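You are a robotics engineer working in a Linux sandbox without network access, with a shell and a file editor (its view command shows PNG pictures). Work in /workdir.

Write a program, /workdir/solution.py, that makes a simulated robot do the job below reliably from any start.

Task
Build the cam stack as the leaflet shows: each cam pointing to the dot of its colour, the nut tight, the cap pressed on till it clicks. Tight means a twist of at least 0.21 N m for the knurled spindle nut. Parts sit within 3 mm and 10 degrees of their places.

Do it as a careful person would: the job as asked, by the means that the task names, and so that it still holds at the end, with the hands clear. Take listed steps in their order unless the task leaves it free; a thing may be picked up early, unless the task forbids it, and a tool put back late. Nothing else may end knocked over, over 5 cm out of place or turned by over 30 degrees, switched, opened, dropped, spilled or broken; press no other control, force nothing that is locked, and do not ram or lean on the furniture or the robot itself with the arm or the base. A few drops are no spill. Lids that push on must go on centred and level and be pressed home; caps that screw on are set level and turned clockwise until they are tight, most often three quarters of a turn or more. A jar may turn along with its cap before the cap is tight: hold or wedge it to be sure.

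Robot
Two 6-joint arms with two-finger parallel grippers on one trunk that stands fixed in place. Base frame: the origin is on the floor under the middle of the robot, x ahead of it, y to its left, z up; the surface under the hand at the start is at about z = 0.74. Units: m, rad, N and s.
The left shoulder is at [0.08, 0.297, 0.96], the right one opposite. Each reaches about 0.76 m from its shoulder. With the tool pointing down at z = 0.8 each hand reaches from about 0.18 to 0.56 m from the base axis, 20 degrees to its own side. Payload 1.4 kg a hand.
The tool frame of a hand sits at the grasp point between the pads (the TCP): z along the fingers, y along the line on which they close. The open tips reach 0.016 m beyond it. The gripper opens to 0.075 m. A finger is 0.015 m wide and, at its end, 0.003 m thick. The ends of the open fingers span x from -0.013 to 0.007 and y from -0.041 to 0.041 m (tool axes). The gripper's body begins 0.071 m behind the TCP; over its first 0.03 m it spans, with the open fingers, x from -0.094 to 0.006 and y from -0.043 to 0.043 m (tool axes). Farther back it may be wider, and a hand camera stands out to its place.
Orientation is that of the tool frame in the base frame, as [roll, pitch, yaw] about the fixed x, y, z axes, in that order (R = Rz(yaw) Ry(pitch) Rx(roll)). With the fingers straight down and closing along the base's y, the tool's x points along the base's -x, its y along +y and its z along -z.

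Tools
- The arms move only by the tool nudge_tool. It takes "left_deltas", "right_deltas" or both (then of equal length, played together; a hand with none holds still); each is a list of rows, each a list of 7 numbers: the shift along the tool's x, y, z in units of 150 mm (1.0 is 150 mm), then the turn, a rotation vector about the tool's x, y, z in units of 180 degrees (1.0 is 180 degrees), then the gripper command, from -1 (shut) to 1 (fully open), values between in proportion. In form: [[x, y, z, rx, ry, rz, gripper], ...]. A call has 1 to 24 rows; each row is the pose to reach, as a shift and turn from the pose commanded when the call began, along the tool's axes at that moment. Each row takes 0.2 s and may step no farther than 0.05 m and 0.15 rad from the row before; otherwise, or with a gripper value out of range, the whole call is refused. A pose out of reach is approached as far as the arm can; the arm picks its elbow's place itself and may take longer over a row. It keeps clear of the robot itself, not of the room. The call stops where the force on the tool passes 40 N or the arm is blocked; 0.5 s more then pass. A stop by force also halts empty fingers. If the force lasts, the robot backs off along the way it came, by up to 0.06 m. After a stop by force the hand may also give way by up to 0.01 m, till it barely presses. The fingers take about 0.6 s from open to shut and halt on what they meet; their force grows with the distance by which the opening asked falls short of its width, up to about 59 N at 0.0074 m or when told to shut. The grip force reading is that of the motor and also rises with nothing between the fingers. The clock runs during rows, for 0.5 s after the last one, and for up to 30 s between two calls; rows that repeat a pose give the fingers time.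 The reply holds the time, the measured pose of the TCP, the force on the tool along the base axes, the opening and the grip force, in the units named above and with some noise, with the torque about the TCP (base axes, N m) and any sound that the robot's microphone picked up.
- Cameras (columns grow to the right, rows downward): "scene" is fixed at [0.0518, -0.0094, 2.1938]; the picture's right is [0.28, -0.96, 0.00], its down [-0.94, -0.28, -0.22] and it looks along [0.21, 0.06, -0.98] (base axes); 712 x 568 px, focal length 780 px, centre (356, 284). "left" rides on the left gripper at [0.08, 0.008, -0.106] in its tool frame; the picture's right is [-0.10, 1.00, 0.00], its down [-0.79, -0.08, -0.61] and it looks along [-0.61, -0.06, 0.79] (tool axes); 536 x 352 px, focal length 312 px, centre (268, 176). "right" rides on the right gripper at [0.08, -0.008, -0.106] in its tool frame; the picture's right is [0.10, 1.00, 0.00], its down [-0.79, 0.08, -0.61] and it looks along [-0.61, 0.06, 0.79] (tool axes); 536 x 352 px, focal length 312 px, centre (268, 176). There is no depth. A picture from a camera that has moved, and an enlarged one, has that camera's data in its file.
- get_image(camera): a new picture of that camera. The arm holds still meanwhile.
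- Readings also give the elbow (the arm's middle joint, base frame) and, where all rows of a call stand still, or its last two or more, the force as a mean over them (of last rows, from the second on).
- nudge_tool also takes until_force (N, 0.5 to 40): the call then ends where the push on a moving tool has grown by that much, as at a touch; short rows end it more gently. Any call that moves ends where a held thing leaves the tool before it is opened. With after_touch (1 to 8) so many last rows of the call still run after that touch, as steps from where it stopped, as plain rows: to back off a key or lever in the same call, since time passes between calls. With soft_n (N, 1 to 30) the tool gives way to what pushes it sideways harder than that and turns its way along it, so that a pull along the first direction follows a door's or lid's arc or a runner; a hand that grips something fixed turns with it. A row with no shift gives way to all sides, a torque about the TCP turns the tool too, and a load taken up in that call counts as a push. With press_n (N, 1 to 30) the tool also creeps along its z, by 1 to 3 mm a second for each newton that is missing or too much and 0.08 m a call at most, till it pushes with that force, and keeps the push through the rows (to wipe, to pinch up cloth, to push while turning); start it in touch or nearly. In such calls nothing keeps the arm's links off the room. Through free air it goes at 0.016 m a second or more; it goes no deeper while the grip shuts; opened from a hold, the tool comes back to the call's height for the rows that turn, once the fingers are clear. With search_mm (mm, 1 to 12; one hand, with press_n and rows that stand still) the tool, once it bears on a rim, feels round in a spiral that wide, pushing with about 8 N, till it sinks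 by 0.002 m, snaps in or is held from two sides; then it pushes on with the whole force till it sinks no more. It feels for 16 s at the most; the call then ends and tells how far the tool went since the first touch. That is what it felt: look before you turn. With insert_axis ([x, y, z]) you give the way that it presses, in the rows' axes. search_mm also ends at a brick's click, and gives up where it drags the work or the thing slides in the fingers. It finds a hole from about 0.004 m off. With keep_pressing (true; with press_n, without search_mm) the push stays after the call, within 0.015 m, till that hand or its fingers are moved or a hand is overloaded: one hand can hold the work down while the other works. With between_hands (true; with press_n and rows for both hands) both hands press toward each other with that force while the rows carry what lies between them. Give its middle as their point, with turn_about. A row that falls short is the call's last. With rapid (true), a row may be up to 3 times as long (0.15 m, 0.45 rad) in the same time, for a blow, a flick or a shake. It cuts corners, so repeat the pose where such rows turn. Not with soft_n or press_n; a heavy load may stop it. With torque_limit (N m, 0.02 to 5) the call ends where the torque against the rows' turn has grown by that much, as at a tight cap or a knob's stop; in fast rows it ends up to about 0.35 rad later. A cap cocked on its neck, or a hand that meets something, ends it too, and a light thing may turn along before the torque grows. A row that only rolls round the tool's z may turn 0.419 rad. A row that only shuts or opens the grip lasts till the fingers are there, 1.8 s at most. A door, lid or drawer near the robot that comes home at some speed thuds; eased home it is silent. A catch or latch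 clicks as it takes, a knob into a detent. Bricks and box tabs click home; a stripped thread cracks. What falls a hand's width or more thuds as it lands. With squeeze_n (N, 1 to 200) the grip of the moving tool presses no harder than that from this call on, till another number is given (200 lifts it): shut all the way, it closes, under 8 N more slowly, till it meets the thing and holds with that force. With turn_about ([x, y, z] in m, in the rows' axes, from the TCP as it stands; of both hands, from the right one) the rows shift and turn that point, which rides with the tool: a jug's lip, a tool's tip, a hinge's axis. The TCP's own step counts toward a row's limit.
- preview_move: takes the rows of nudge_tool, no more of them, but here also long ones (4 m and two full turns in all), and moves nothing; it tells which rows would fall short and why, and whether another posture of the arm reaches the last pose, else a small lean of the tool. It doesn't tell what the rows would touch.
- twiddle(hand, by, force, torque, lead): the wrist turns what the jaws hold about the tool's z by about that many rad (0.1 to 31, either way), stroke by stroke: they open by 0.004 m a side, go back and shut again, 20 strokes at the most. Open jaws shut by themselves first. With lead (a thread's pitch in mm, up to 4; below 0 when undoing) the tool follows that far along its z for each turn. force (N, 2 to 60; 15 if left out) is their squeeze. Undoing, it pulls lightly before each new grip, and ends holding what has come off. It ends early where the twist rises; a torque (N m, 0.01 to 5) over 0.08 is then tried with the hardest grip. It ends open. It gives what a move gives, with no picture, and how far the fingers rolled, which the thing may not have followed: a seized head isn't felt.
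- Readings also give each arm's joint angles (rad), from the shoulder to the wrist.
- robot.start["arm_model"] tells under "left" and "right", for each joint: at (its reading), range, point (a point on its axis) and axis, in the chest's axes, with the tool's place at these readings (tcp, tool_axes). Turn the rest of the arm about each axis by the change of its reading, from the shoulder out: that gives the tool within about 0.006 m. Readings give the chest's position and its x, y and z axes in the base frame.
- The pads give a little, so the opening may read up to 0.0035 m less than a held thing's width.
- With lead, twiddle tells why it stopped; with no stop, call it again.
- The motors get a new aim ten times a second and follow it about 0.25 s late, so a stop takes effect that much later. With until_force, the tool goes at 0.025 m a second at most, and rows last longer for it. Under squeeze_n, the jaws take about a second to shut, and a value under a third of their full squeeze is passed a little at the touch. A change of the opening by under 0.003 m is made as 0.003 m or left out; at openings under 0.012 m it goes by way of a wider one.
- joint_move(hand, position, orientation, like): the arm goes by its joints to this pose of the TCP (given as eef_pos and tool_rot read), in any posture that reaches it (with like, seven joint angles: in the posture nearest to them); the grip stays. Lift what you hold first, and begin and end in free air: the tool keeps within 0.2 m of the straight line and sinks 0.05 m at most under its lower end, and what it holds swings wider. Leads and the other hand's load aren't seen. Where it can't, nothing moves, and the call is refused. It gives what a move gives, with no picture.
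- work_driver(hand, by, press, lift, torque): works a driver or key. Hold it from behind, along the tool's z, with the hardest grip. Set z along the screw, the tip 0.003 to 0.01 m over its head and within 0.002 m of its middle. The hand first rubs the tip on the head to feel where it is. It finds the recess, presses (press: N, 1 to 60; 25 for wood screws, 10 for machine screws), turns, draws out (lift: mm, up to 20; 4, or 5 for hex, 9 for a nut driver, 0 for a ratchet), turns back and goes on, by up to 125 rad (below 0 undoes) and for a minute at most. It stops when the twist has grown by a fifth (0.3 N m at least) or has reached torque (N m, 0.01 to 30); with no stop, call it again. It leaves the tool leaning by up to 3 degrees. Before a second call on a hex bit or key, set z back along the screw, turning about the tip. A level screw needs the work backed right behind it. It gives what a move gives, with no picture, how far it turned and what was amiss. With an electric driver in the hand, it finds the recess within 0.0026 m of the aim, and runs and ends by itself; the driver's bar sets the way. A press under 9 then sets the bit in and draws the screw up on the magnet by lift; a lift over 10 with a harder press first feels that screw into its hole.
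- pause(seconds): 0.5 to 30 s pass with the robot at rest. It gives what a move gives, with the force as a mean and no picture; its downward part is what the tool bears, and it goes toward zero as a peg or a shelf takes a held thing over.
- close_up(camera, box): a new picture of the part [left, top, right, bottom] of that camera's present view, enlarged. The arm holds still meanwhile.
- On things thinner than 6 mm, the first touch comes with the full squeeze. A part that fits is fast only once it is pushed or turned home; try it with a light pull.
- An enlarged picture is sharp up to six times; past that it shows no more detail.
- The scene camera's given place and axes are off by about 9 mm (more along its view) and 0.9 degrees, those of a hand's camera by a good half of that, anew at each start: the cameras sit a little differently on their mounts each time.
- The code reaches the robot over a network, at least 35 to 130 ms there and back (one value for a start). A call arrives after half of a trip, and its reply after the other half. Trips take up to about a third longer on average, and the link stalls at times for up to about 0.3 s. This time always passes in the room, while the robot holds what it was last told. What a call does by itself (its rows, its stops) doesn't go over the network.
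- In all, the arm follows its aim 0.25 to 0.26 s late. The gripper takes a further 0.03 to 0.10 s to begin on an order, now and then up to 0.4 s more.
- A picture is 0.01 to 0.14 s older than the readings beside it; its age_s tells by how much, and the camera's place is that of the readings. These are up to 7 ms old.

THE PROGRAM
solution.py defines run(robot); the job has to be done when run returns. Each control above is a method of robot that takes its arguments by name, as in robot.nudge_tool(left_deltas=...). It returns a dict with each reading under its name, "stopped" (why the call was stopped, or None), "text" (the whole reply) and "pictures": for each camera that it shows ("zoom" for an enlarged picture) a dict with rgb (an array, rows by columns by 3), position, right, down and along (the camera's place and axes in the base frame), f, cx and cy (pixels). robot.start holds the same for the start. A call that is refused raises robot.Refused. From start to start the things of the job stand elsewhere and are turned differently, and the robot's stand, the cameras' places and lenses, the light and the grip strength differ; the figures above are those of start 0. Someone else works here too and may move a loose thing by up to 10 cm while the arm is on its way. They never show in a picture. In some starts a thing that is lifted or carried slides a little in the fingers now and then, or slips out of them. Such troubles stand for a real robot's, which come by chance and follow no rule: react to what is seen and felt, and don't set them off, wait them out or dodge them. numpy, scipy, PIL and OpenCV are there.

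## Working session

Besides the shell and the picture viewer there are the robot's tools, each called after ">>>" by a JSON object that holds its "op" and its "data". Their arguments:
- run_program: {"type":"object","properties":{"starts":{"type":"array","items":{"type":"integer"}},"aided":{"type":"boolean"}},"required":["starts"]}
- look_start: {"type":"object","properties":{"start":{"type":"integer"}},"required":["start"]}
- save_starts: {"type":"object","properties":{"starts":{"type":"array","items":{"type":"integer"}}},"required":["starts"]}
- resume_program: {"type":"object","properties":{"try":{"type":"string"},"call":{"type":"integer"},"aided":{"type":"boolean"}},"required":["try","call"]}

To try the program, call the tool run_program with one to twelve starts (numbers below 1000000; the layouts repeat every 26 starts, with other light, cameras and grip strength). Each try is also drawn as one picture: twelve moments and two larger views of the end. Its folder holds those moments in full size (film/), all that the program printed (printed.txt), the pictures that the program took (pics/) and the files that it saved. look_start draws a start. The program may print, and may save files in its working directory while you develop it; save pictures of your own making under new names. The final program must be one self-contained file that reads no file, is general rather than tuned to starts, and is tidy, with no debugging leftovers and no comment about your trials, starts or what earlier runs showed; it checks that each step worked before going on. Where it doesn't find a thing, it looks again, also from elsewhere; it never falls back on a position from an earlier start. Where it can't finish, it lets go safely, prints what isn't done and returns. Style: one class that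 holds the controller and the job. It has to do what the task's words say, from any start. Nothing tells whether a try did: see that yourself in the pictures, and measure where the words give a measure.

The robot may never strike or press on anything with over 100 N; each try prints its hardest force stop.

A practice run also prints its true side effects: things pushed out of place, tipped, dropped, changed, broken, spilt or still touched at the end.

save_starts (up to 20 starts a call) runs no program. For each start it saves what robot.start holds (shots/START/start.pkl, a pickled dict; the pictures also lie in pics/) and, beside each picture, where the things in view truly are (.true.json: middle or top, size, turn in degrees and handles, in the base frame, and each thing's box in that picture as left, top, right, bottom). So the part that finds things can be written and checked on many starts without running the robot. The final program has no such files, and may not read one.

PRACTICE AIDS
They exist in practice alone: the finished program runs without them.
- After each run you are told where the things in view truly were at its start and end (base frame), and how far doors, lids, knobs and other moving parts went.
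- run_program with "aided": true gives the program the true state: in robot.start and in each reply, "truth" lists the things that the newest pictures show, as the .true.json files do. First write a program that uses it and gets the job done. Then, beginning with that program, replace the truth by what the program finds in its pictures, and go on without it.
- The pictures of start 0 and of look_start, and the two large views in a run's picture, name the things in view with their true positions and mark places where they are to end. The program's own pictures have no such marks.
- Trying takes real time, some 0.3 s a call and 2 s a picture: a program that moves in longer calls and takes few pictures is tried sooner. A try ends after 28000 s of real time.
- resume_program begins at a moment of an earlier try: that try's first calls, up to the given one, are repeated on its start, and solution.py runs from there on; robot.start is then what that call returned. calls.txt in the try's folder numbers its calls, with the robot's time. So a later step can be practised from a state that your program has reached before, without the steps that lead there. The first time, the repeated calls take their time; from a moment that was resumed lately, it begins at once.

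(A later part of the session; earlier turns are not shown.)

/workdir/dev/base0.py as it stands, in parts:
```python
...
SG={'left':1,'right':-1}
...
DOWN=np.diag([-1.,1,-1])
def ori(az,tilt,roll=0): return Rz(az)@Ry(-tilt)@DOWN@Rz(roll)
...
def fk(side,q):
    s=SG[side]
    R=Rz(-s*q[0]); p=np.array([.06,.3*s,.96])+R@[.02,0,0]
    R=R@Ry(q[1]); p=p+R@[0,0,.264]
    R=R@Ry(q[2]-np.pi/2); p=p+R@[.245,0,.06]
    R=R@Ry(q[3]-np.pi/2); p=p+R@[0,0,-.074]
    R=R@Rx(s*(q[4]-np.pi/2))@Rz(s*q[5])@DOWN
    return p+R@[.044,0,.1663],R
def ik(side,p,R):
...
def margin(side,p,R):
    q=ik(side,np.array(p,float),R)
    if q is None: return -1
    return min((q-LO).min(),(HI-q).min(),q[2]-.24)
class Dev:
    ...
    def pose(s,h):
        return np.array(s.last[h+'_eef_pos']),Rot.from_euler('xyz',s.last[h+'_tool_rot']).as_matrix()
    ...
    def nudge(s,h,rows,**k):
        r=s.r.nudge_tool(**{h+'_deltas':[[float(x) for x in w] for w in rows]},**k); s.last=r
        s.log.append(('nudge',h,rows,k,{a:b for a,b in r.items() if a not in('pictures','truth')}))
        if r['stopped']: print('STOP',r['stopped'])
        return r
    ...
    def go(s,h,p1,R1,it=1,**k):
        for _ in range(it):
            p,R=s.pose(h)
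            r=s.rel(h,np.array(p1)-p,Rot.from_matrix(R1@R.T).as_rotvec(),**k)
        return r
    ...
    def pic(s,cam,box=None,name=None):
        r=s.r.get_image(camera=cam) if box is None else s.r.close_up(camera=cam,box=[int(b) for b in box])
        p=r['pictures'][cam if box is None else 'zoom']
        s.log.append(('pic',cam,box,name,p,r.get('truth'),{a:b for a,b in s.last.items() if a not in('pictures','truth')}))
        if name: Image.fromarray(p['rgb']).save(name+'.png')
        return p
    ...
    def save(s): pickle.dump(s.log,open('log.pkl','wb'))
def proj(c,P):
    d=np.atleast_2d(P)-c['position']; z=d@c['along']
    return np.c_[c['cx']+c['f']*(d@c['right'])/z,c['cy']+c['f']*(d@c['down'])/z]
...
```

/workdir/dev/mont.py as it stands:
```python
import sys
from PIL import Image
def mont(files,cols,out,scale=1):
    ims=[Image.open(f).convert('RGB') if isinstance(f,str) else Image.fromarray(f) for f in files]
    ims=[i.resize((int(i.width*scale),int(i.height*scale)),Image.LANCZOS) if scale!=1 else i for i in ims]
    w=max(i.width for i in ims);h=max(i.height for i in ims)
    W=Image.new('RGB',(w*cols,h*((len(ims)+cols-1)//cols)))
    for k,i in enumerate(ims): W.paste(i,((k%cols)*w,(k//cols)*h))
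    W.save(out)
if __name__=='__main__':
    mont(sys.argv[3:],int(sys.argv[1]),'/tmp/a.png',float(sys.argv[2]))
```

View /tmp/a.png

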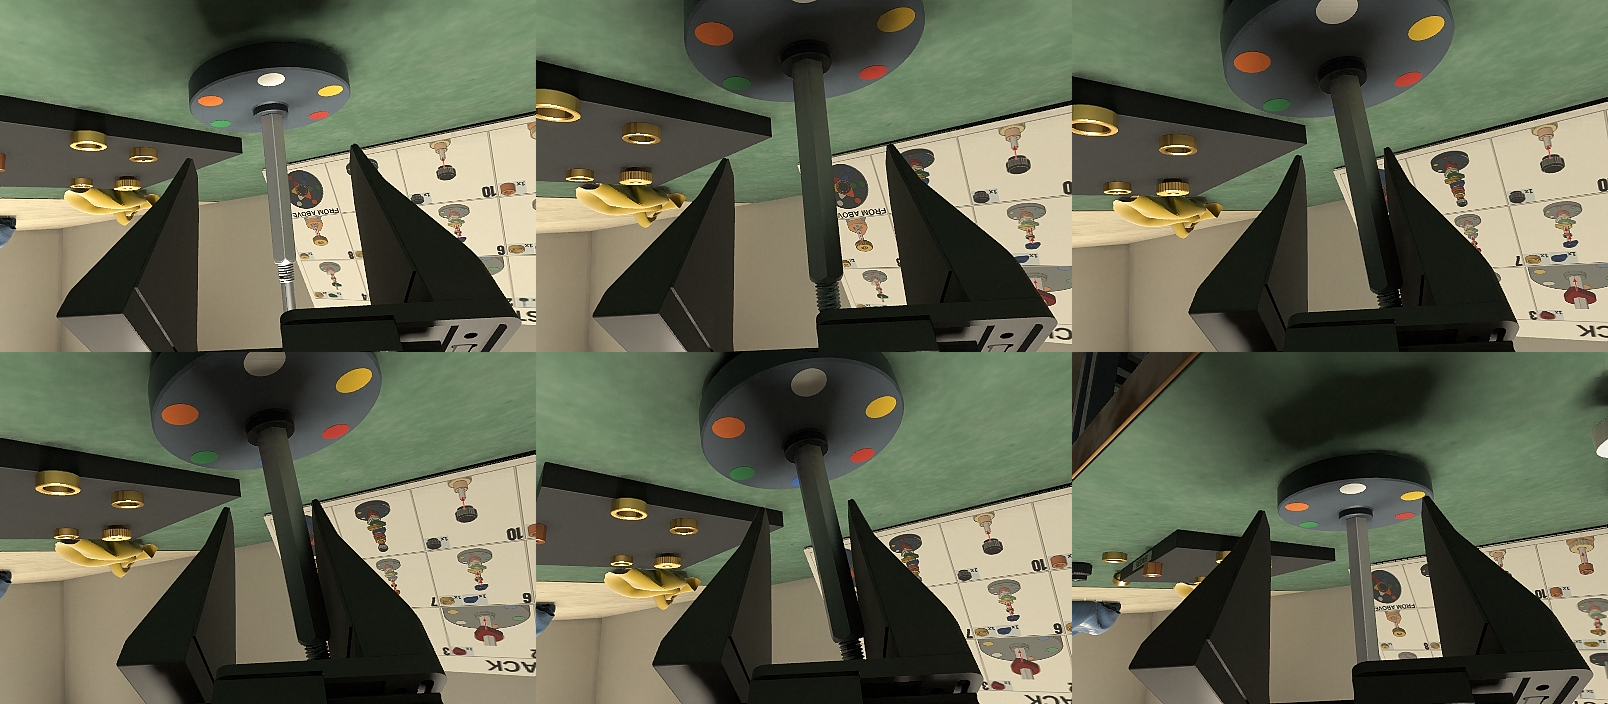

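View /workdir/runs/005_start18/film.png

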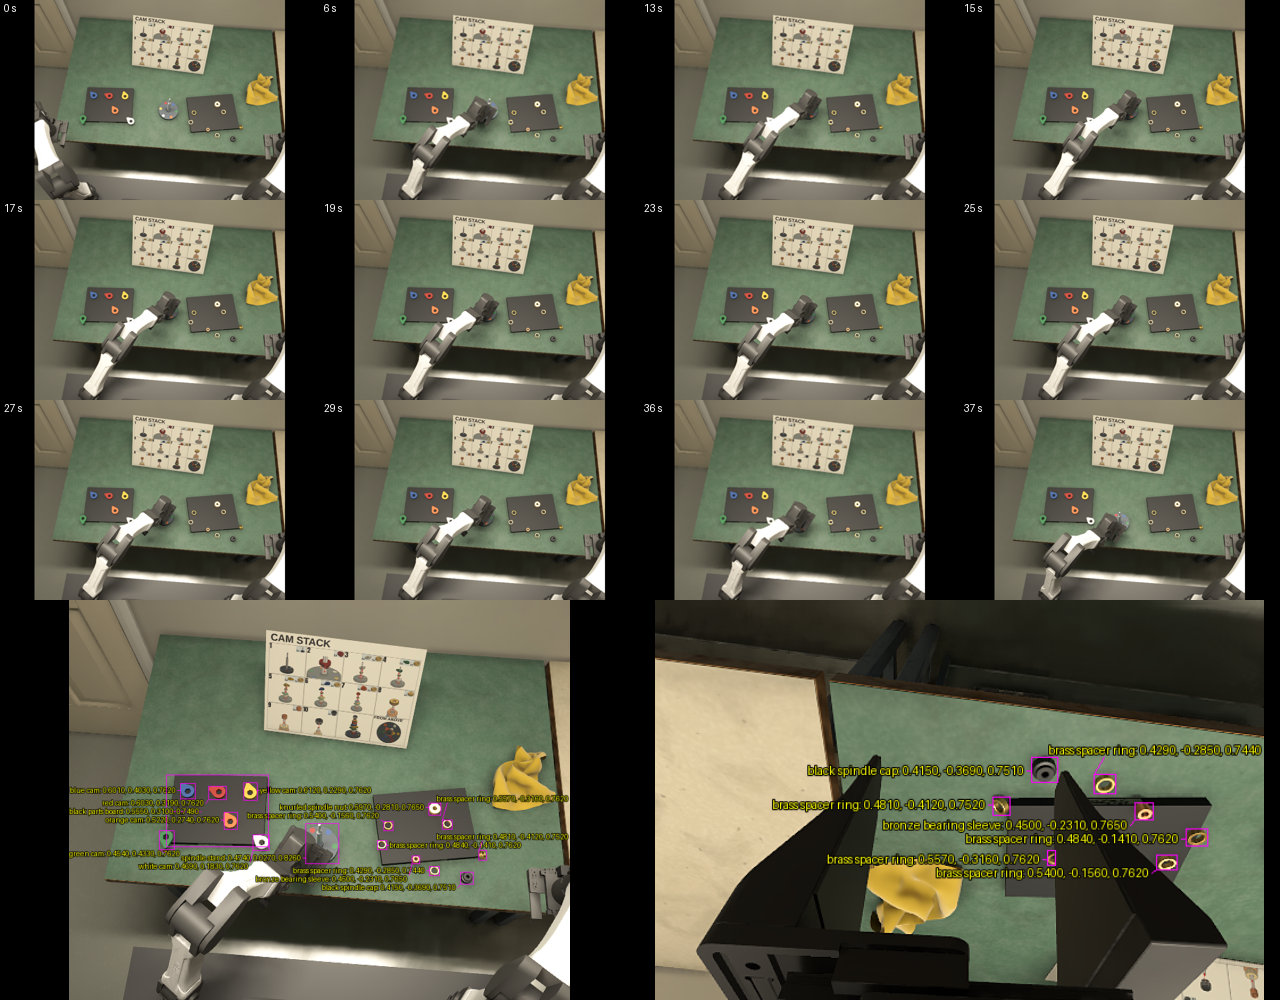

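```bash
cd /workdir/dev; python3 - <<'E'
import json,collections
S=collections.defaultdict(set)
for s in range(40):
    for t in json.load(open(f'../shots/{s}/pics/000_scene.true.json'))['things']: S[t['name']].add(tuple(t['size']))
print(dict(S))
E
cat > e3.py <<'E'
def run(robot):
    d=Dev(robot); T=robot.start['truth']
    seen=set()
    for h in ('left','right'):
      things=[t for t in T if (('cam' in t['name'] and 'leaf' not in t['name']) if h=='left' else any(k in t['name'] for k in('ring','nut','cap')))]
      for k,t in enumerate(things):
        if t['tilt'] in(0,180) and 'ring' in t['name'] and 'r' in seen: continue
        if t['tilt'] in(0,180) and 'spacer' in t['name']: seen.add('r')
        C=np.array(t['centre']); az=np.arctan2(C[1]-.3*SG[h],C[0]-.06)
        for tilt in range(0,50,5):
            R=ori(az,np.radians(tilt)); P=C+[0,0,.04]-.02*np.array([np.cos(az),np.sin(az),0])
            if margin(h,P,R)>.1: break
        p0,R0=d.pose(h); d.go(h,[p0[0],p0[1],max(p0[2],.85)],R0)
        d.go(h,[P[0],P[1],.85],R); d.go(h,P,R,it=2)
        c=d.pic(h,name=f'{h}{k}a'); tt=[x for x in d.log[-1][5] if x['name']==t['name'] and np.linalg.norm(np.array(x['centre'])-C)<.005]
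        print(t['name'],t['tilt'],tilt,proj(c,C),tt and tt[0].get('box'))
        if tt and 'box' in tt[0]:
            b=tt[0]['box']; u,v=(b[0]+b[2])/2,(b[1]+b[3])/2; w=max((b[2]-b[0])*.6,(b[3]-b[1])*.6*536/352,45)
            u=np.clip(u,w,536-w); v=np.clip(v,w*352/536,352-w*352/536)
            d.pic(h,[u-w,v-w*352/536,u+w,v+w*352/536],name=f'{h}{k}z')
      p0,R0=d.pose(h); d.go(h,[p0[0],p0[1],.9],R0); d.go(h,[.3,.4*SG[h],.95],DOWN)
    d.save()
E
cat base0.py e3.py > ../solution.py
```

```text
{'spindle stand': {(0.107, 0.107, 0.172)}, 'red cam': {(0.049, 0.036, 0.009)}, 'brass spacer ring': {(0.024, 0.024, 0.009)}, 'white cam': {(0.049, 0.036, 0.009)}, 'green cam': {(0.049, 0.036, 0.009)}, 'yellow cam': {(0.049, 0.036, 0.009)}, 'blue cam': {(0.049, 0.036, 0.009)}, 'orange cam': {(0.049, 0.036, 0.009)}, 'bronze bearing sleeve': {(0.018, 0.018, 0.014)}, 'knurled spindle nut': {(0.032, 0.032, 0.015)}, 'black spindle cap': {(0.03, 0.03, 0.022)}, 'black parts board': {(0.26, 0.2, 0.018)}}
```

>>> {"op": "run_program", "data": {"starts": [18,22,0,37], "aided": true}}

```text
start 18: the program ran to its end; ended at 63 s after 54 calls; force stops 0; side effects: none; picture: runs/006_start18/film.png
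truly, at the start (base frame, m): spindle stand middle [0.547, -0.017, 0.826], turned 84.0 degrees; red cam middle [0.603, 0.319, 0.762], turned 73.0 degrees; brass spacer ring middle [0.484, -0.141, 0.762], turned -84.0 degrees; white cam middle [0.469, 0.183, 0.762], turned 53.0 degrees; brass spacer ring middle [0.481, -0.412, 0.752], turned -153.0 degrees; green cam middle [0.454, 0.433, 0.762], turned -173.0 degrees; brass spacer ring middle [0.557, -0.316, 0.762], turned -89.0 degrees; yellow cam middle [0.612, 0.229, 0.762], turned 22.0 degrees; brass spacer ring middle [0.54, -0.156, 0.762], turned -177.0 degrees; blue cam middle [0.601, 0.403, 0.762], turned 47.0 degrees; brass spacer ring middle [0.429, -0.285, 0.744], turned -152.0 degrees; orange cam middle [0.522, 0.274, 0.762], turned 37.0 degrees; bronze bearing sleeve middle [0.45, -0.231, 0.765], turned 144.0 degrees; knurled spindle nut middle [0.597, -0.281, 0.765], turned -81.0 degrees; black spindle cap middle [0.415, -0.369, 0.751], turned 112.0 degrees; black parts board middle [0.555, 0.31, 0.749], turned -87.0 degrees
truly, at the end (base frame, m): spindle stand middle [0.547, -0.017, 0.826], turned 84.0 degrees; red cam middle [0.603, 0.319, 0.762], turned 73.0 degrees; brass spacer ring middle [0.484, -0.141, 0.762], turned -84.0 degrees; white cam middle [0.469, 0.183, 0.762], turned 53.0 degrees; brass spacer ring middle [0.481, -0.412, 0.752], turned -153.0 degrees; brass spacer ring middle [0.557, -0.316, 0.762], turned -89.0 degrees; yellow cam middle [0.612, 0.229, 0.762], turned 22.0 degrees; brass spacer ring middle [0.54, -0.156, 0.762], turned -177.0 degrees; blue cam middle [0.601, 0.403, 0.762], turned 47.0 degrees; brass spacer ring middle [0.429, -0.285, 0.744], turned -152.0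 degrees; orange cam middle [0.522, 0.274, 0.762], turned 37.0 degrees; bronze bearing sleeve middle [0.45, -0.231, 0.765], turned 144.0 degrees; knurled spindle nut middle [0.597, -0.281, 0.765], turned -81.0 degrees; black spindle cap middle [0.415, -0.369, 0.751], turned 112.0 degrees; black parts board middle [0.555, 0.31, 0.749], turned -87.0 degrees; black parts board middle [0.552, -0.257, 0.749], turned -81.0 degrees
red cam 0 10 [[268.4972 144.0813]] None
white cam 0 0 [[274.0683 156.3999]] None
green cam 0 0 [[269.6299 152.9228]] None
yellow cam 0 15 [[269.2786 131.4273]] None
blue cam 0 15 [[262.5528 136.2543]] None
orange cam 0 0 [[270.9803 135.4997]] None
brass spacer ring 0 0 [[262.7828 142.8331]] None
brass spacer ring 46 0 [[265.7332 151.0469]] None
knurled spindle nut 0 10 [[260.7266 150.2878]] None
black spindle cap 180 0 [[264.4258 160.8732]] None

start 22: the program ran to its end; ended at 63 s after 59 calls; force stops 0; side effects: none; picture: runs/006_start22/film.png
truly, at the start (base frame, m): spindle stand middle [0.533, -0.017, 0.826], turned 73.0 degrees; red cam middle [0.542, 0.356, 0.762], turned 170.0 degrees; brass spacer ring middle [0.463, -0.125, 0.752], turned -2.0 degrees; white cam middle [0.363, 0.374, 0.744], turned 34.0 degrees; brass spacer ring middle [0.382, -0.246, 0.744], turned -47.0 degrees; green cam middle [0.37, 0.262, 0.754], turned -164.0 degrees; brass spacer ring middle [0.514, -0.409, 0.752], turned 2.0 degrees; yellow cam middle [0.531, 0.21, 0.762], turned 139.0 degrees; brass spacer ring middle [0.59, -0.193, 0.762], turned 79.0 degrees; blue cam middle [0.552, 0.419, 0.762], turned 39.0 degrees; brass spacer ring middle [0.527, -0.234, 0.762], turned -8.0 degrees; orange cam middle [0.504,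 0.298, 0.762], turned 8.0 degrees; bronze bearing sleeve middle [0.565, -0.359, 0.765], turned -78.0 degrees; knurled spindle nut middle [0.55, -0.301, 0.765], turned -90.0 degrees; black spindle cap middle [0.418, -0.438, 0.755], turned -3.0 degrees; black parts board middle [0.494, 0.333, 0.749], turned -95.0 degrees
truly, at the end (base frame, m): spindle stand middle [0.533, -0.017, 0.826], turned 73.0 degrees; red cam middle [0.542, 0.356, 0.762], turned 170.0 degrees; brass spacer ring middle [0.463, -0.125, 0.752], turned -2.0 degrees; white cam middle [0.363, 0.374, 0.744], turned 34.0 degrees; brass spacer ring middle [0.382, -0.246, 0.744], turned -47.0 degrees; green cam middle [0.37, 0.262, 0.754], turned -164.0 degrees; brass spacer ring middle [0.514, -0.409, 0.752], turned 2.0 degrees; yellow cam middle [0.531, 0.21, 0.762], turned 139.0 degrees; brass spacer ring middle [0.59, -0.193, 0.762], turned 79.0 degrees; blue cam middle [0.552, 0.419, 0.762], turned 39.0 degrees; brass spacer ring middle [0.527, -0.234, 0.762], turned -8.0 degrees; orange cam middle [0.504, 0.298, 0.762], turned 8.0 degrees; bronze bearing sleeve middle [0.565, -0.359, 0.765], turned -78.0 degrees; knurled spindle nut middle [0.55, -0.301, 0.765], turned -90.0 degrees; black spindle cap middle [0.418, -0.438, 0.755], turned -3.0 degrees; black parts board middle [0.494, 0.333, 0.749], turned -95.0 degrees
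red cam 0 0 [[272.5373 152.2924]] None
white cam 0 0 [[268.3662 151.0043]] None
green cam 26 0 [[271.9603 144.9885]] None
yellow cam 0 0 [[271.8468 162.9463]] None
blue cam 0 5 [[270.9195 156.4037]] None
orange cam 0 0 [[271.5573 155.3369]] None
brass spacer ring 90 0 [[265.2369 152.6221]] None
brass spacer ring 0 0 [[268.2907 145.8813]] None
brass spacer ring 90 0 [[263.6048 158.8798]] None
knurled spindle nut 0 0 [[259.7139 170.3577]] None
black spindle cap 90 0 [[265.4497 156.507 ]] None

start 0: the program ran to its end; ended at 56 s after 49 calls; force stops 0; side effects: none; picture: runs/006_start0/film.png
truly, at the start (base frame, m): spindle stand middle [0.532, 0.128, 0.826], turned -39.0 degrees; red cam middle [0.519, 0.431, 0.762], turned -90.0 degrees; brass spacer ring middle [0.368, -0.114, 0.762], turned 31.0 degrees; white cam middle [0.343, 0.338, 0.744], turned 44.0 degrees; brass spacer ring middle [0.426, -0.152, 0.762], turned 98.0 degrees; green cam middle [0.368, 0.223, 0.744], turned 9.0 degrees; brass spacer ring middle [0.334, -0.204, 0.762], turned 134.0 degrees; yellow cam middle [0.53, 0.257, 0.755], turned -175.0 degrees; brass spacer ring middle [0.467, -0.022, 0.744], turned -74.0 degrees; blue cam middle [0.487, 0.541, 0.755], turned -110.0 degrees; brass spacer ring middle [0.334, -0.314, 0.744], turned -176.0 degrees; orange cam middle [0.323, 0.446, 0.744], turned 97.0 degrees; bronze bearing sleeve middle [0.489, -0.248, 0.765], turned 55.0 degrees; knurled spindle nut middle [0.467, -0.206, 0.765], turned -92.0 degrees; black spindle cap middle [0.39, -0.32, 0.751], turned 126.0 degrees; black parts board middle [0.428, -0.174, 0.749], turned -92.0 degrees
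truly, at the end (base frame, m): spindle stand middle [0.532, 0.128, 0.826], turned -39.0 degrees; red cam middle [0.519, 0.431, 0.762], turned -90.0 degrees; brass spacer ring middle [0.368, -0.114, 0.762], turned 31.0 degrees; white cam middle [0.343, 0.338, 0.744], turned 44.0 degrees; brass spacer ring middle [0.426, -0.152, 0.762], turned 98.0 degrees; green cam middle [0.368, 0.223, 0.744], turned 9.0 degrees; brass spacer ring middle [0.334, -0.204, 0.762], turned 134.0 degrees; yellow cam middle [0.53, 0.257, 0.755], turned -175.0 degrees; brass spacer ring middle [0.467, -0.022, 0.744], turned -74.0 degrees; brass spacer ring middle [0.334, -0.314, 0.744], turned -176.0 degrees; orange cam middle [0.323, 0.446, 0.744], turned 97.0 degrees; bronze bearing sleeve middle [0.489, -0.248, 0.765], turned 55.0 degrees; knurled spindle nut middle [0.467, -0.206, 0.765], turned -92.0 degrees; black spindle cap middle [0.39, -0.32, 0.751], turned 126.0 degrees; black parts board middle [0.47, 0.392, 0.749], turned -85.0 degrees; black parts board middle [0.428, -0.174, 0.749], turned -92.0 degrees
red cam 0 0 [[273.2362 154.7534]] None
white cam 0 0 [[271.5499 147.2233]] None
green cam 0 0 [[271.2504 151.2534]] None
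yellow cam 90 0 [[269.4526 152.8421]] None
blue cam 26 0 [[271.5849 169.4953]] None
orange cam 0 0 [[269.8028 144.8542]] None
brass spacer ring 0 0 [[262.8768 148.0444]] None
knurled spindle nut 0 0 [[262.354 158.27 ]] None
black spindle cap 0 0 [[264.5549 148.4195]] None

start 37: the program ran to its end; ended at 66 s after 59 calls; force stops 0; side effects: none; picture: runs/006_start37/film.png
truly, at the start (base frame, m): spindle stand middle [0.599, -0.031, 0.826], turned -20.0 degrees; red cam middle [0.619, 0.414, 0.762], turned -166.0 degrees; brass spacer ring middle [0.506, -0.185, 0.762], turned -94.0 degrees; white cam middle [0.423, 0.147, 0.744], turned 83.0 degrees; brass spacer ring middle [0.409, -0.386, 0.752], turned -100.0 degrees; green cam middle [0.572, 0.304, 0.762], turned -162.0 degrees; brass spacer ring middle [0.513, -0.421, 0.752], turned 175.0 degrees; yellow cam middle [0.645, 0.294, 0.762], turned -64.0 degrees; brass spacer ring middle [0.67, -0.166, 0.744], turned 92.0 degrees; blue cam middle [0.617, 0.482, 0.755], turned 0.0 degrees; brass spacer ring middle [0.471, -0.242, 0.762], turned 139.0 degrees; orange cam middle [0.487, 0.243, 0.744], turned -68.0 degrees; bronze bearing sleeve middle [0.449, -0.433, 0.747], turned -2.0 degrees; knurled spindle nut middle [0.572, -0.32, 0.765], turned -98.0 degrees; black spindle cap middle [0.465, -0.302, 0.769], turned 151.0 degrees; black parts board middle [0.537, -0.283, 0.749], turned -98.0 degrees
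truly, at the end (base frame, m): spindle stand middle [0.599, -0.031, 0.826], turned -20.0 degrees; red cam middle [0.619, 0.414, 0.762], turned -166.0 degrees; brass spacer ring middle [0.506, -0.185, 0.762], turned -94.0 degrees; white cam middle [0.423, 0.147, 0.744], turned 83.0 degrees; brass spacer ring middle [0.409, -0.386, 0.752], turned -100.0 degrees; green cam middle [0.572, 0.304, 0.762], turned -162.0 degrees; brass spacer ring middle [0.513, -0.421, 0.752], turned 175.0 degrees; yellow cam middle [0.645, 0.294, 0.762], turned -64.0 degrees; brass spacer ring middle [0.67, -0.166, 0.744], turned 92.0 degrees; blue cam middle [0.617, 0.482, 0.755], turned 0.0 degrees; brass spacer ring middle [0.471, -0.242, 0.762], turned 139.0 degrees; orange cam middle [0.487, 0.243, 0.744], turned -68.0 degrees; bronze bearing sleeve middle [0.449, -0.433, 0.747], turned -2.0 degrees; knurled spindle nut middle [0.572, -0.32, 0.765], turned -98.0 degrees; black spindle cap middle [0.465, -0.302, 0.769], turned 151.0 degrees; black parts board middle [0.537, -0.283, 0.749], turned -98.0 degrees
red cam 0 20 [[270.3381 136.2301]] None
white cam 0 0 [[270.2655 158.1673]] None
green cam 0 5 [[270.1914 159.4068]] None
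yellow cam 0 20 [[273.9338 137.9726]] None
blue cam 90 20 [[265.6451 167.5219]] None
orange cam 0 0 [[275.3406 174.045 ]] None
brass spacer ring 0 0 [[262.4156 160.5211]] None
brass spacer ring 90 0 [[266.8725 149.0415]] None
brass spacer ring 56 0 [[264.3299 166.0857]] None
knurled spindle nut 0 5 [[264.314  166.1925]] None
black spindle cap 0 0 [[268.2577 148.3919]] None
```

```bash
cd /workdir/runs; ls; python3 /workdir/dev/mont.py 4 0.9 *start22/*z.png 00[6-9]_start18/right*z.png
```

```text
003_start18
004_start13
005_start18
006_start0
006_start18
006_start22
006_start37Traceback (most recent call last):
  File "/workdir/dev/mont.py", line 11, in <module>
    mont(sys.argv[3:],int(sys.argv[1]),'/tmp/a.png',float(sys.argv[2]))
    ~~~~^^^^^^^^^^^^^^^^^^^^^^^^^^^^^^^^^^^^^^^^^^^^^^^^^^^^^^^^^^^^^^^
  File "/workdir/dev/mont.py", line 4, in mont
    ims=[Image.open(f).convert('RGB') if isinstance(f,str) else Image.fromarray(f) for f in files]
         ~~~~~~~~~~^^^
    fp = builtins.open(filename, "rb")
FileNotFoundError: [Errno 2] No such file or directory: '*start22/*z.png'
```

View /tmp/a.png

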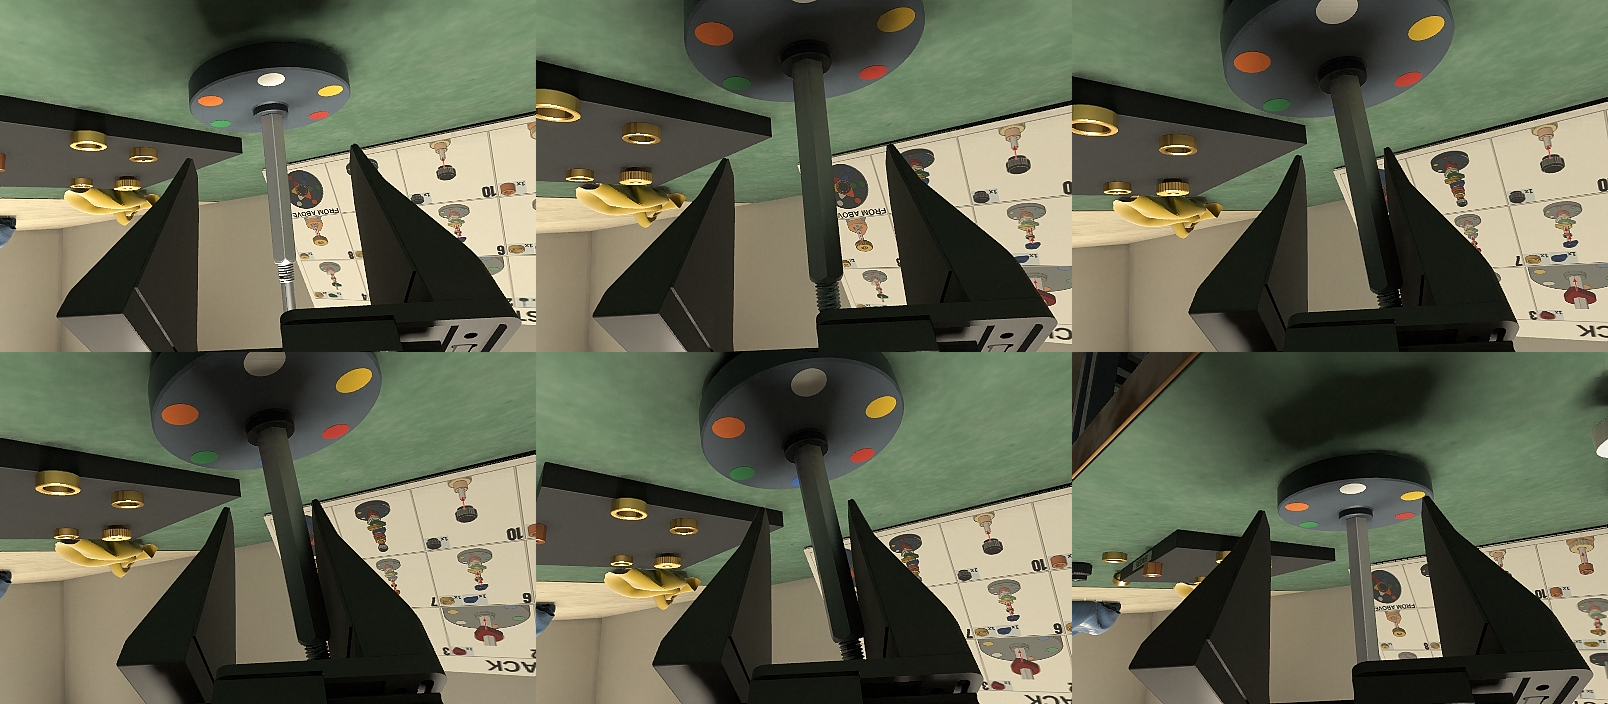

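```bash
cd /workdir/dev; python3 - <<'E'
s=open('e3.py').read()
a=s.index("        c=d.pic(h,name=f'{h}{k}a')"); b=s.index("      p0,R0=d.pose(h); d.go(h,[p0[0],p0[1],.9]")
s=s[:a]+"""        c=d.pic(h,name=f'{h}{k}a'); u,v=proj(c,C)[0]; w=90 if h=='left' else 70
        d.pic(h,[u-w,v-w*352/536,u+w,v+w*352/536],name=f'{h}{k}z'); d.log.append(('thing',t))
"""+s[b:]
s=s.replace("('ring','nut','cap')","('spacer','nut','cap','sleeve')")
open('e3.py','w').write(s)
E
cat base0.py e3.py > ../solution.py
```

```text
(no output)
```

>>> {"op": "run_program", "data": {"starts": [44,22], "aided": true}}

```text
start 44: the program ran to its end; ended at 62 s after 64 calls; force stops 0; side effects: none; picture: runs/007_start44/film.png
truly, at the start (base frame, m): spindle stand middle [0.547, -0.017, 0.826], turned 84.0 degrees; red cam middle [0.603, 0.319, 0.762], turned 73.0 degrees; brass spacer ring middle [0.484, -0.141, 0.762], turned -84.0 degrees; white cam middle [0.469, 0.183, 0.762], turned 53.0 degrees; brass spacer ring middle [0.481, -0.412, 0.752], turned -153.0 degrees; green cam middle [0.454, 0.433, 0.762], turned -173.0 degrees; brass spacer ring middle [0.557, -0.316, 0.762], turned -89.0 degrees; yellow cam middle [0.612, 0.229, 0.762], turned 22.0 degrees; brass spacer ring middle [0.54, -0.156, 0.762], turned -177.0 degrees; blue cam middle [0.601, 0.403, 0.762], turned 47.0 degrees; brass spacer ring middle [0.429, -0.285, 0.744], turned -152.0 degrees; orange cam middle [0.522, 0.274, 0.762], turned 37.0 degrees; bronze bearing sleeve middle [0.45, -0.231, 0.765], turned 144.0 degrees; knurled spindle nut middle [0.597, -0.281, 0.765], turned -81.0 degrees; black spindle cap middle [0.415, -0.369, 0.751], turned 112.0 degrees; black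 parts board middle [0.555, 0.31, 0.749], turned -87.0 degrees
truly, at the end (base frame, m): spindle stand middle [0.547, -0.017, 0.826], turned 84.0 degrees; red cam middle [0.541, 0.373, 0.762], turned 72.0 degrees; brass spacer ring middle [0.484, -0.141, 0.762], turned -84.0 degrees; white cam middle [0.469, 0.183, 0.762], turned 53.0 degrees; brass spacer ring middle [0.481, -0.412, 0.752], turned -153.0 degrees; green cam middle [0.454, 0.433, 0.762], turned -173.0 degrees; brass spacer ring middle [0.557, -0.316, 0.762], turned -89.0 degrees; yellow cam middle [0.612, 0.229, 0.762], turned 22.0 degrees; brass spacer ring middle [0.54, -0.156, 0.762], turned -177.0 degrees; blue cam middle [0.601, 0.403, 0.762], turned 47.0 degrees; brass spacer ring middle [0.429, -0.285, 0.744], turned -152.0 degrees; orange cam middle [0.522, 0.274, 0.762], turned 37.0 degrees; bronze bearing sleeve middle [0.45, -0.231, 0.765], turned 144.0 degrees; knurled spindle nut middle [0.597, -0.281, 0.765], turned -81.0 degrees; black spindle cap middle [0.415, -0.369, 0.751], turned 112.0 degrees; black parts board middle [0.555, 0.31, 0.749], turned -87.0 degrees

start 22: the program ran to its end; ended at 66 s after 70 calls; force stops 0; side effects: none; picture: runs/007_start22/film.png
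truly, at the start (base frame, m): spindle stand middle [0.533, -0.017, 0.826], turned 73.0 degrees; red cam middle [0.542, 0.356, 0.762], turned 170.0 degrees; brass spacer ring middle [0.463, -0.125, 0.752], turned -2.0 degrees; white cam middle [0.363, 0.374, 0.744], turned 34.0 degrees; brass spacer ring middle [0.382, -0.246, 0.744], turned -47.0 degrees; green cam middle [0.37, 0.262, 0.754], turned -164.0 degrees; brass spacer ring middle [0.514, -0.409, 0.752], turned 2.0 degrees; yellow cam middle [0.531, 0.21, 0.762], turned 139.0 degrees; brass spacer ring middle [0.59, -0.193, 0.762], turned 79.0 degrees; blue cam middle [0.552, 0.419, 0.762], turned 39.0 degrees; brass spacer ring middle [0.527, -0.234, 0.762], turned -8.0 degrees; orange cam middle [0.504, 0.298, 0.762], turned 8.0 degrees; bronze bearing sleeve middle [0.565, -0.359, 0.765], turned -78.0 degrees; knurled spindle nut middle [0.55, -0.301, 0.765], turned -90.0 degrees; black spindle cap middle [0.418, -0.438, 0.755], turned -3.0 degrees; black parts board middle [0.494, 0.333, 0.749], turned -95.0 degrees
truly, at the end (base frame, m): spindle stand middle [0.533, -0.017, 0.826], turned 73.0 degrees; red cam middle [0.542, 0.356, 0.762], turned 170.0 degrees; brass spacer ring middle [0.463, -0.125, 0.752], turned -2.0 degrees; white cam middle [0.363, 0.374, 0.744], turned 34.0 degrees; brass spacer ring middle [0.382, -0.246, 0.744], turned -47.0 degrees; green cam middle [0.37, 0.262, 0.754], turned -164.0 degrees; brass spacer ring middle [0.514, -0.409, 0.752], turned 2.0 degrees; yellow cam middle [0.531, 0.21, 0.762], turned 139.0 degrees; brass spacer ring middle [0.59, -0.193, 0.762], turned 79.0 degrees; blue cam middle [0.552, 0.419, 0.762], turned 39.0 degrees; brass spacer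 ring middle [0.527, -0.234, 0.762], turned -8.0 degrees; orange cam middle [0.504, 0.298, 0.762], turned 8.0 degrees; bronze bearing sleeve middle [0.565, -0.359, 0.765], turned -78.0 degrees; knurled spindle nut middle [0.55, -0.301, 0.765], turned -90.0 degrees; black spindle cap middle [0.418, -0.438, 0.755], turned -3.0 degrees; black parts board middle [0.494, 0.333, 0.749], turned -95.0 degrees
```

```bash
cd /workdir/runs; python3 /workdir/dev/mont.py 4 0.9 007_start22/*z.png 007_start44/right*z.png 007_start44/left[0-2]z.png
```

```text
(no output)
```

View /tmp/a.png

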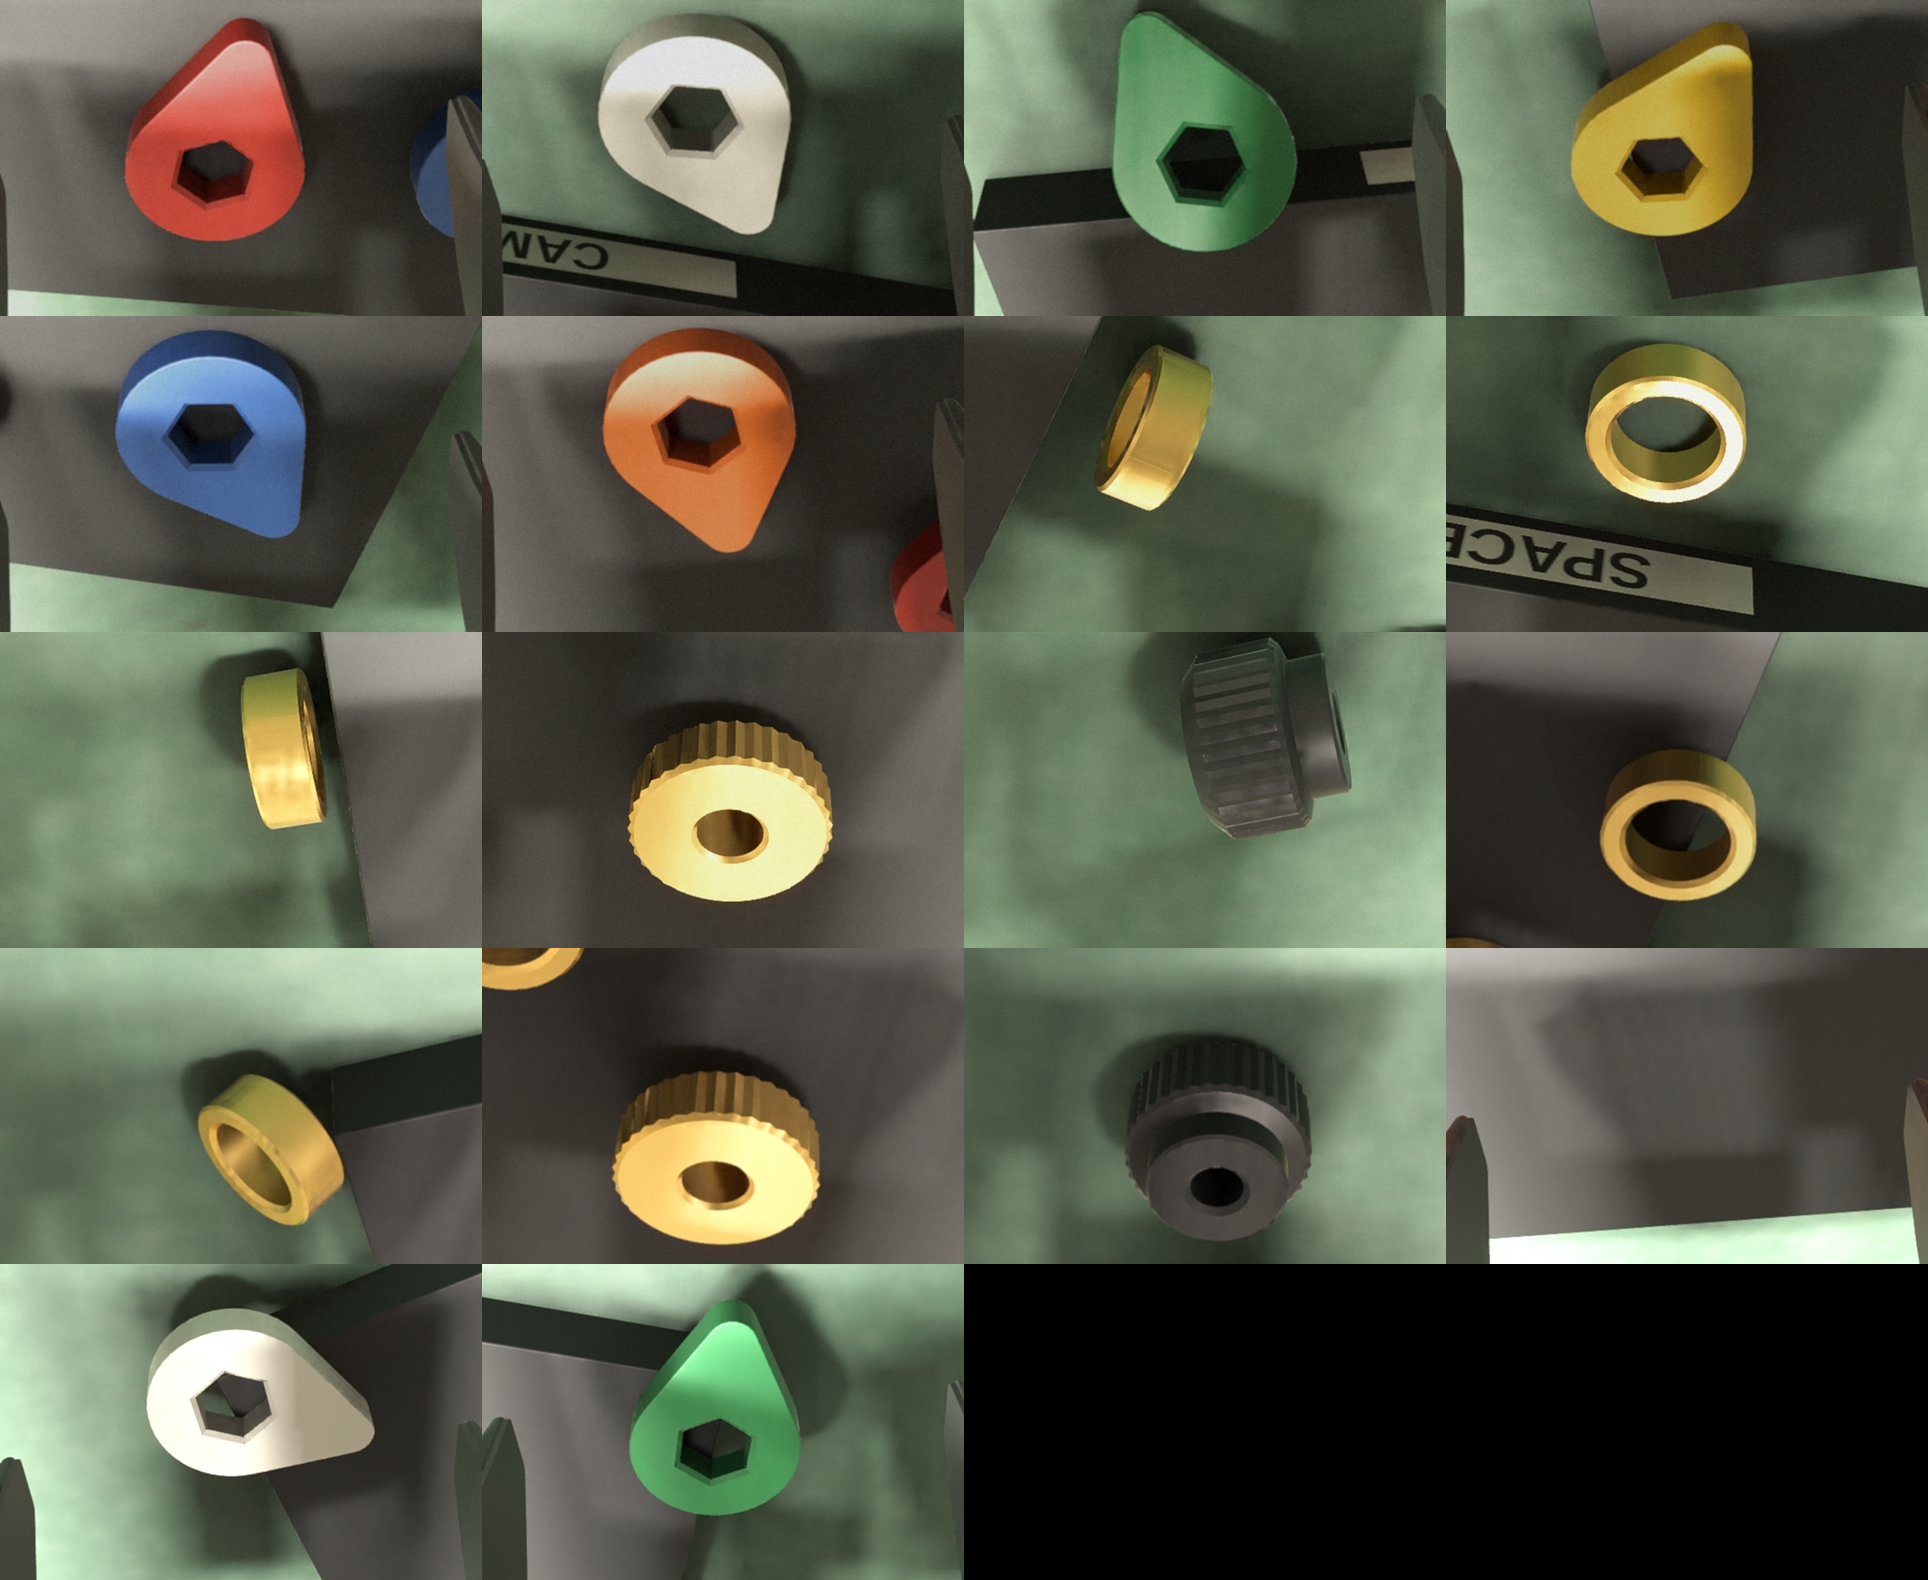

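```bash
cd /workdir/dev; cat > e4.py <<'E'
def run(robot):
    d=Dev(robot); rng=np.random.default_rng(0); out=[]
    h='left'; cmd=list(d.pose(h))
    def send(path,tag,**k):
        p0,R0=cmd
        rows=[[*(R0.T@(p-p0)/.15),*(Rot.from_matrix(R0.T@R).as_rotvec()/np.pi),1] for p,R in path]
        d.nudge(h,rows,**k); cmd[:]=path[-1]
        out.append((tag,[ik(h,*x) for x in path],d.q(h),ik(h,*d.pose(h)),d.last[h+'_wrist_force'],d.last[h+'_moment'],d.last['time']))
    q0=ik(h,*cmd); qc=ik(h,np.array([.36,.12,.93]),ori(-.6,.15))
    send([fk(h,q0+(qc-q0)*i/16) for i in range(1,17)],'go')
    for i in range(3): send([fk(h,qc)],'hold')
    for n,amp in ((1,.03),(3,.03),(8,.03),(1,.012)):
      for i in range(20):
        q0=ik(h,*cmd); q=qc+rng.uniform(-1,1,6)*amp*np.array([1,1,1,1,1,1])*(.6 if n==1 and amp>.02 else 1)
        send([fk(h,q0+(q-q0)*i/n) for i in range(1,n+1)],f'r{n}_{amp}')
        if i%5==0: send([fk(h,q)]*3,'hold')
    for amp,n,rep in ((.02,8,1),(.02,16,1),(.02,10,2)):
      for i in range(10):
        q=qc+rng.uniform(-1,1,6)*.01
        send([fk(h,q+(-1)**k*amp*(1-k/n)*np.array([1,.8,1,1.5,1.5,1.5])*(.7 if k==0 else 1)) for k in range(n) for _ in range(rep)]+[fk(h,q)],f'd{n}_{rep}')
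    pickle.dump(out,open('out.pkl','wb'))
E
cat base0.py e4.py > ../solution.py
```

```text
(no output)
```

>>> {"op": "run_program", "data": {"starts": [6,7]}}

```text
start 6: the program ran to its end; ended at 246 s after 130 calls; force stops 0; side effects: none; picture: runs/008_start6/film.png
truly, at the start (base frame, m): spindle stand middle [0.522, -0.103, 0.826], turned 68.0 degrees; red cam middle [0.553, 0.272, 0.762], turned 72.0 degrees; brass spacer ring middle [0.457, -0.216, 0.762], turned -137.0 degrees; white cam middle [0.486, 0.198, 0.762], turned 138.0 degrees; brass spacer ring middle [0.374, -0.286, 0.744], turned -106.0 degrees; green cam middle [0.414, 0.179, 0.762], turned -120.0 degrees; brass spacer ring middle [0.402, -0.469, 0.744], turned 73.0 degrees; yellow cam middle [0.561, 0.182, 0.762], turned 21.0 degrees; brass spacer ring middle [0.627, -0.244, 0.744], turned 94.0 degrees; blue cam middle [0.551, 0.356, 0.762], turned 47.0 degrees; brass spacer ring middle [0.427, -0.421, 0.762], turned -36.0 degrees; orange cam middle [0.373, 0.313, 0.744], turned 59.0 degrees; bronze bearing sleeve middle [0.452, -0.367, 0.765], turned 9.0 degrees; knurled spindle nut middle [0.55, -0.351, 0.765], turned -90.0 degrees; black spindle cap middle [0.518, -0.434, 0.769], turned -146.0 degrees; black parts board middle [0.51, -0.32, 0.749], turned -90.0 degrees
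truly, at the end (base frame, m): spindle stand middle [0.522, -0.103, 0.826], turned 68.0 degrees; red cam middle [0.553, 0.272, 0.762], turned 72.0 degrees; brass spacer ring middle [0.457, -0.216, 0.762], turned -137.0 degrees; white cam middle [0.486, 0.198, 0.762], turned 138.0 degrees; brass spacer ring middle [0.374, -0.286, 0.744], turned -106.0 degrees; green cam middle [0.414, 0.179, 0.762], turned -120.0 degrees; brass spacer ring middle [0.402, -0.469, 0.744], turned 73.0 degrees; yellow cam middle [0.561, 0.182, 0.762], turned 21.0 degrees; brass spacer ring middle [0.627, -0.244, 0.744], turned 94.0 degrees; blue cam middle [0.551, 0.356, 0.762], turned 47.0 degrees; brass spacer ring middle [0.427, -0.421, 0.762], turned -36.0 degrees; orange cam middle [0.373, 0.313, 0.744], turned 59.0 degrees; bronze bearing sleeve middle [0.452, -0.367, 0.765], turned 9.0 degrees; knurled spindle nut middle [0.55, -0.351, 0.765], turned -90.0 degrees; black spindle cap middle [0.518, -0.434, 0.769], turned -146.0 degrees; black parts board middle [0.505, 0.263, 0.749], turned -87.0 degrees

start 7: the program ran to its end; ended at 240 s after 130 calls; force stops 0; side effects: none; picture: runs/008_start7/film.png
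truly, at the start (base frame, m): spindle stand middle [0.553, 0.081, 0.826], turned 25.0 degrees; red cam middle [0.556, 0.313, 0.762], turned 71.0 degrees; brass spacer ring middle [0.503, -0.161, 0.762], turned -70.0 degrees; white cam middle [0.374, 0.361, 0.744], turned 79.0 degrees; brass spacer ring middle [0.545, -0.184, 0.762], turned -180.0 degrees; green cam middle [0.452, 0.28, 0.762], turned -175.0 degrees; brass spacer ring middle [0.523, -0.406, 0.744], turned 35.0 degrees; yellow cam middle [0.563, 0.223, 0.762], turned 21.0 degrees; brass spacer ring middle [0.622, -0.076, 0.744], turned 104.0 degrees; blue cam middle [0.556, 0.434, 0.762], turned 114.0 degrees; brass spacer ring middle [0.506, -0.329, 0.762], turned -75.0 degrees; orange cam middle [0.461, 0.215, 0.762], turned 106.0 degrees; bronze bearing sleeve middle [0.386, -0.306, 0.747], turned 160.0 degrees; knurled spindle nut middle [0.55, -0.251, 0.765], turned -90.0 degrees; black spindle cap middle [0.449, -0.376, 0.751], turned -124.0 degrees; black parts board middle [0.508, 0.305, 0.749], turned -88.0 degrees
truly, at the end (base frame, m): spindle stand middle [0.553, 0.081, 0.826], turned 25.0 degrees; red cam middle [0.556, 0.313, 0.762], turned 71.0 degrees; brass spacer ring middle [0.503, -0.161, 0.762], turned -70.0 degrees; white cam middle [0.374, 0.361, 0.744], turned 79.0 degrees; brass spacer ring middle [0.545, -0.184, 0.762], turned -180.0 degrees; green cam middle [0.452, 0.28, 0.762], turned -175.0 degrees; brass spacer ring middle [0.523, -0.406, 0.744], turned 35.0 degrees; yellow cam middle [0.563, 0.223, 0.762], turned 21.0 degrees; brass spacer ring middle [0.622, -0.076, 0.744], turned 104.0 degrees; blue cam middle [0.556, 0.434, 0.762], turned 114.0 degrees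; brass spacer ring middle [0.506, -0.329, 0.762], turned -75.0 degrees; orange cam middle [0.461, 0.215, 0.762], turned 106.0 degrees; bronze bearing sleeve middle [0.386, -0.306, 0.747], turned 160.0 degrees; knurled spindle nut middle [0.55, -0.251, 0.765], turned -90.0 degrees; black spindle cap middle [0.449, -0.376, 0.751], turned -124.0 degrees; black parts board middle [0.508, 0.305, 0.749], turned -88.0 degrees
```

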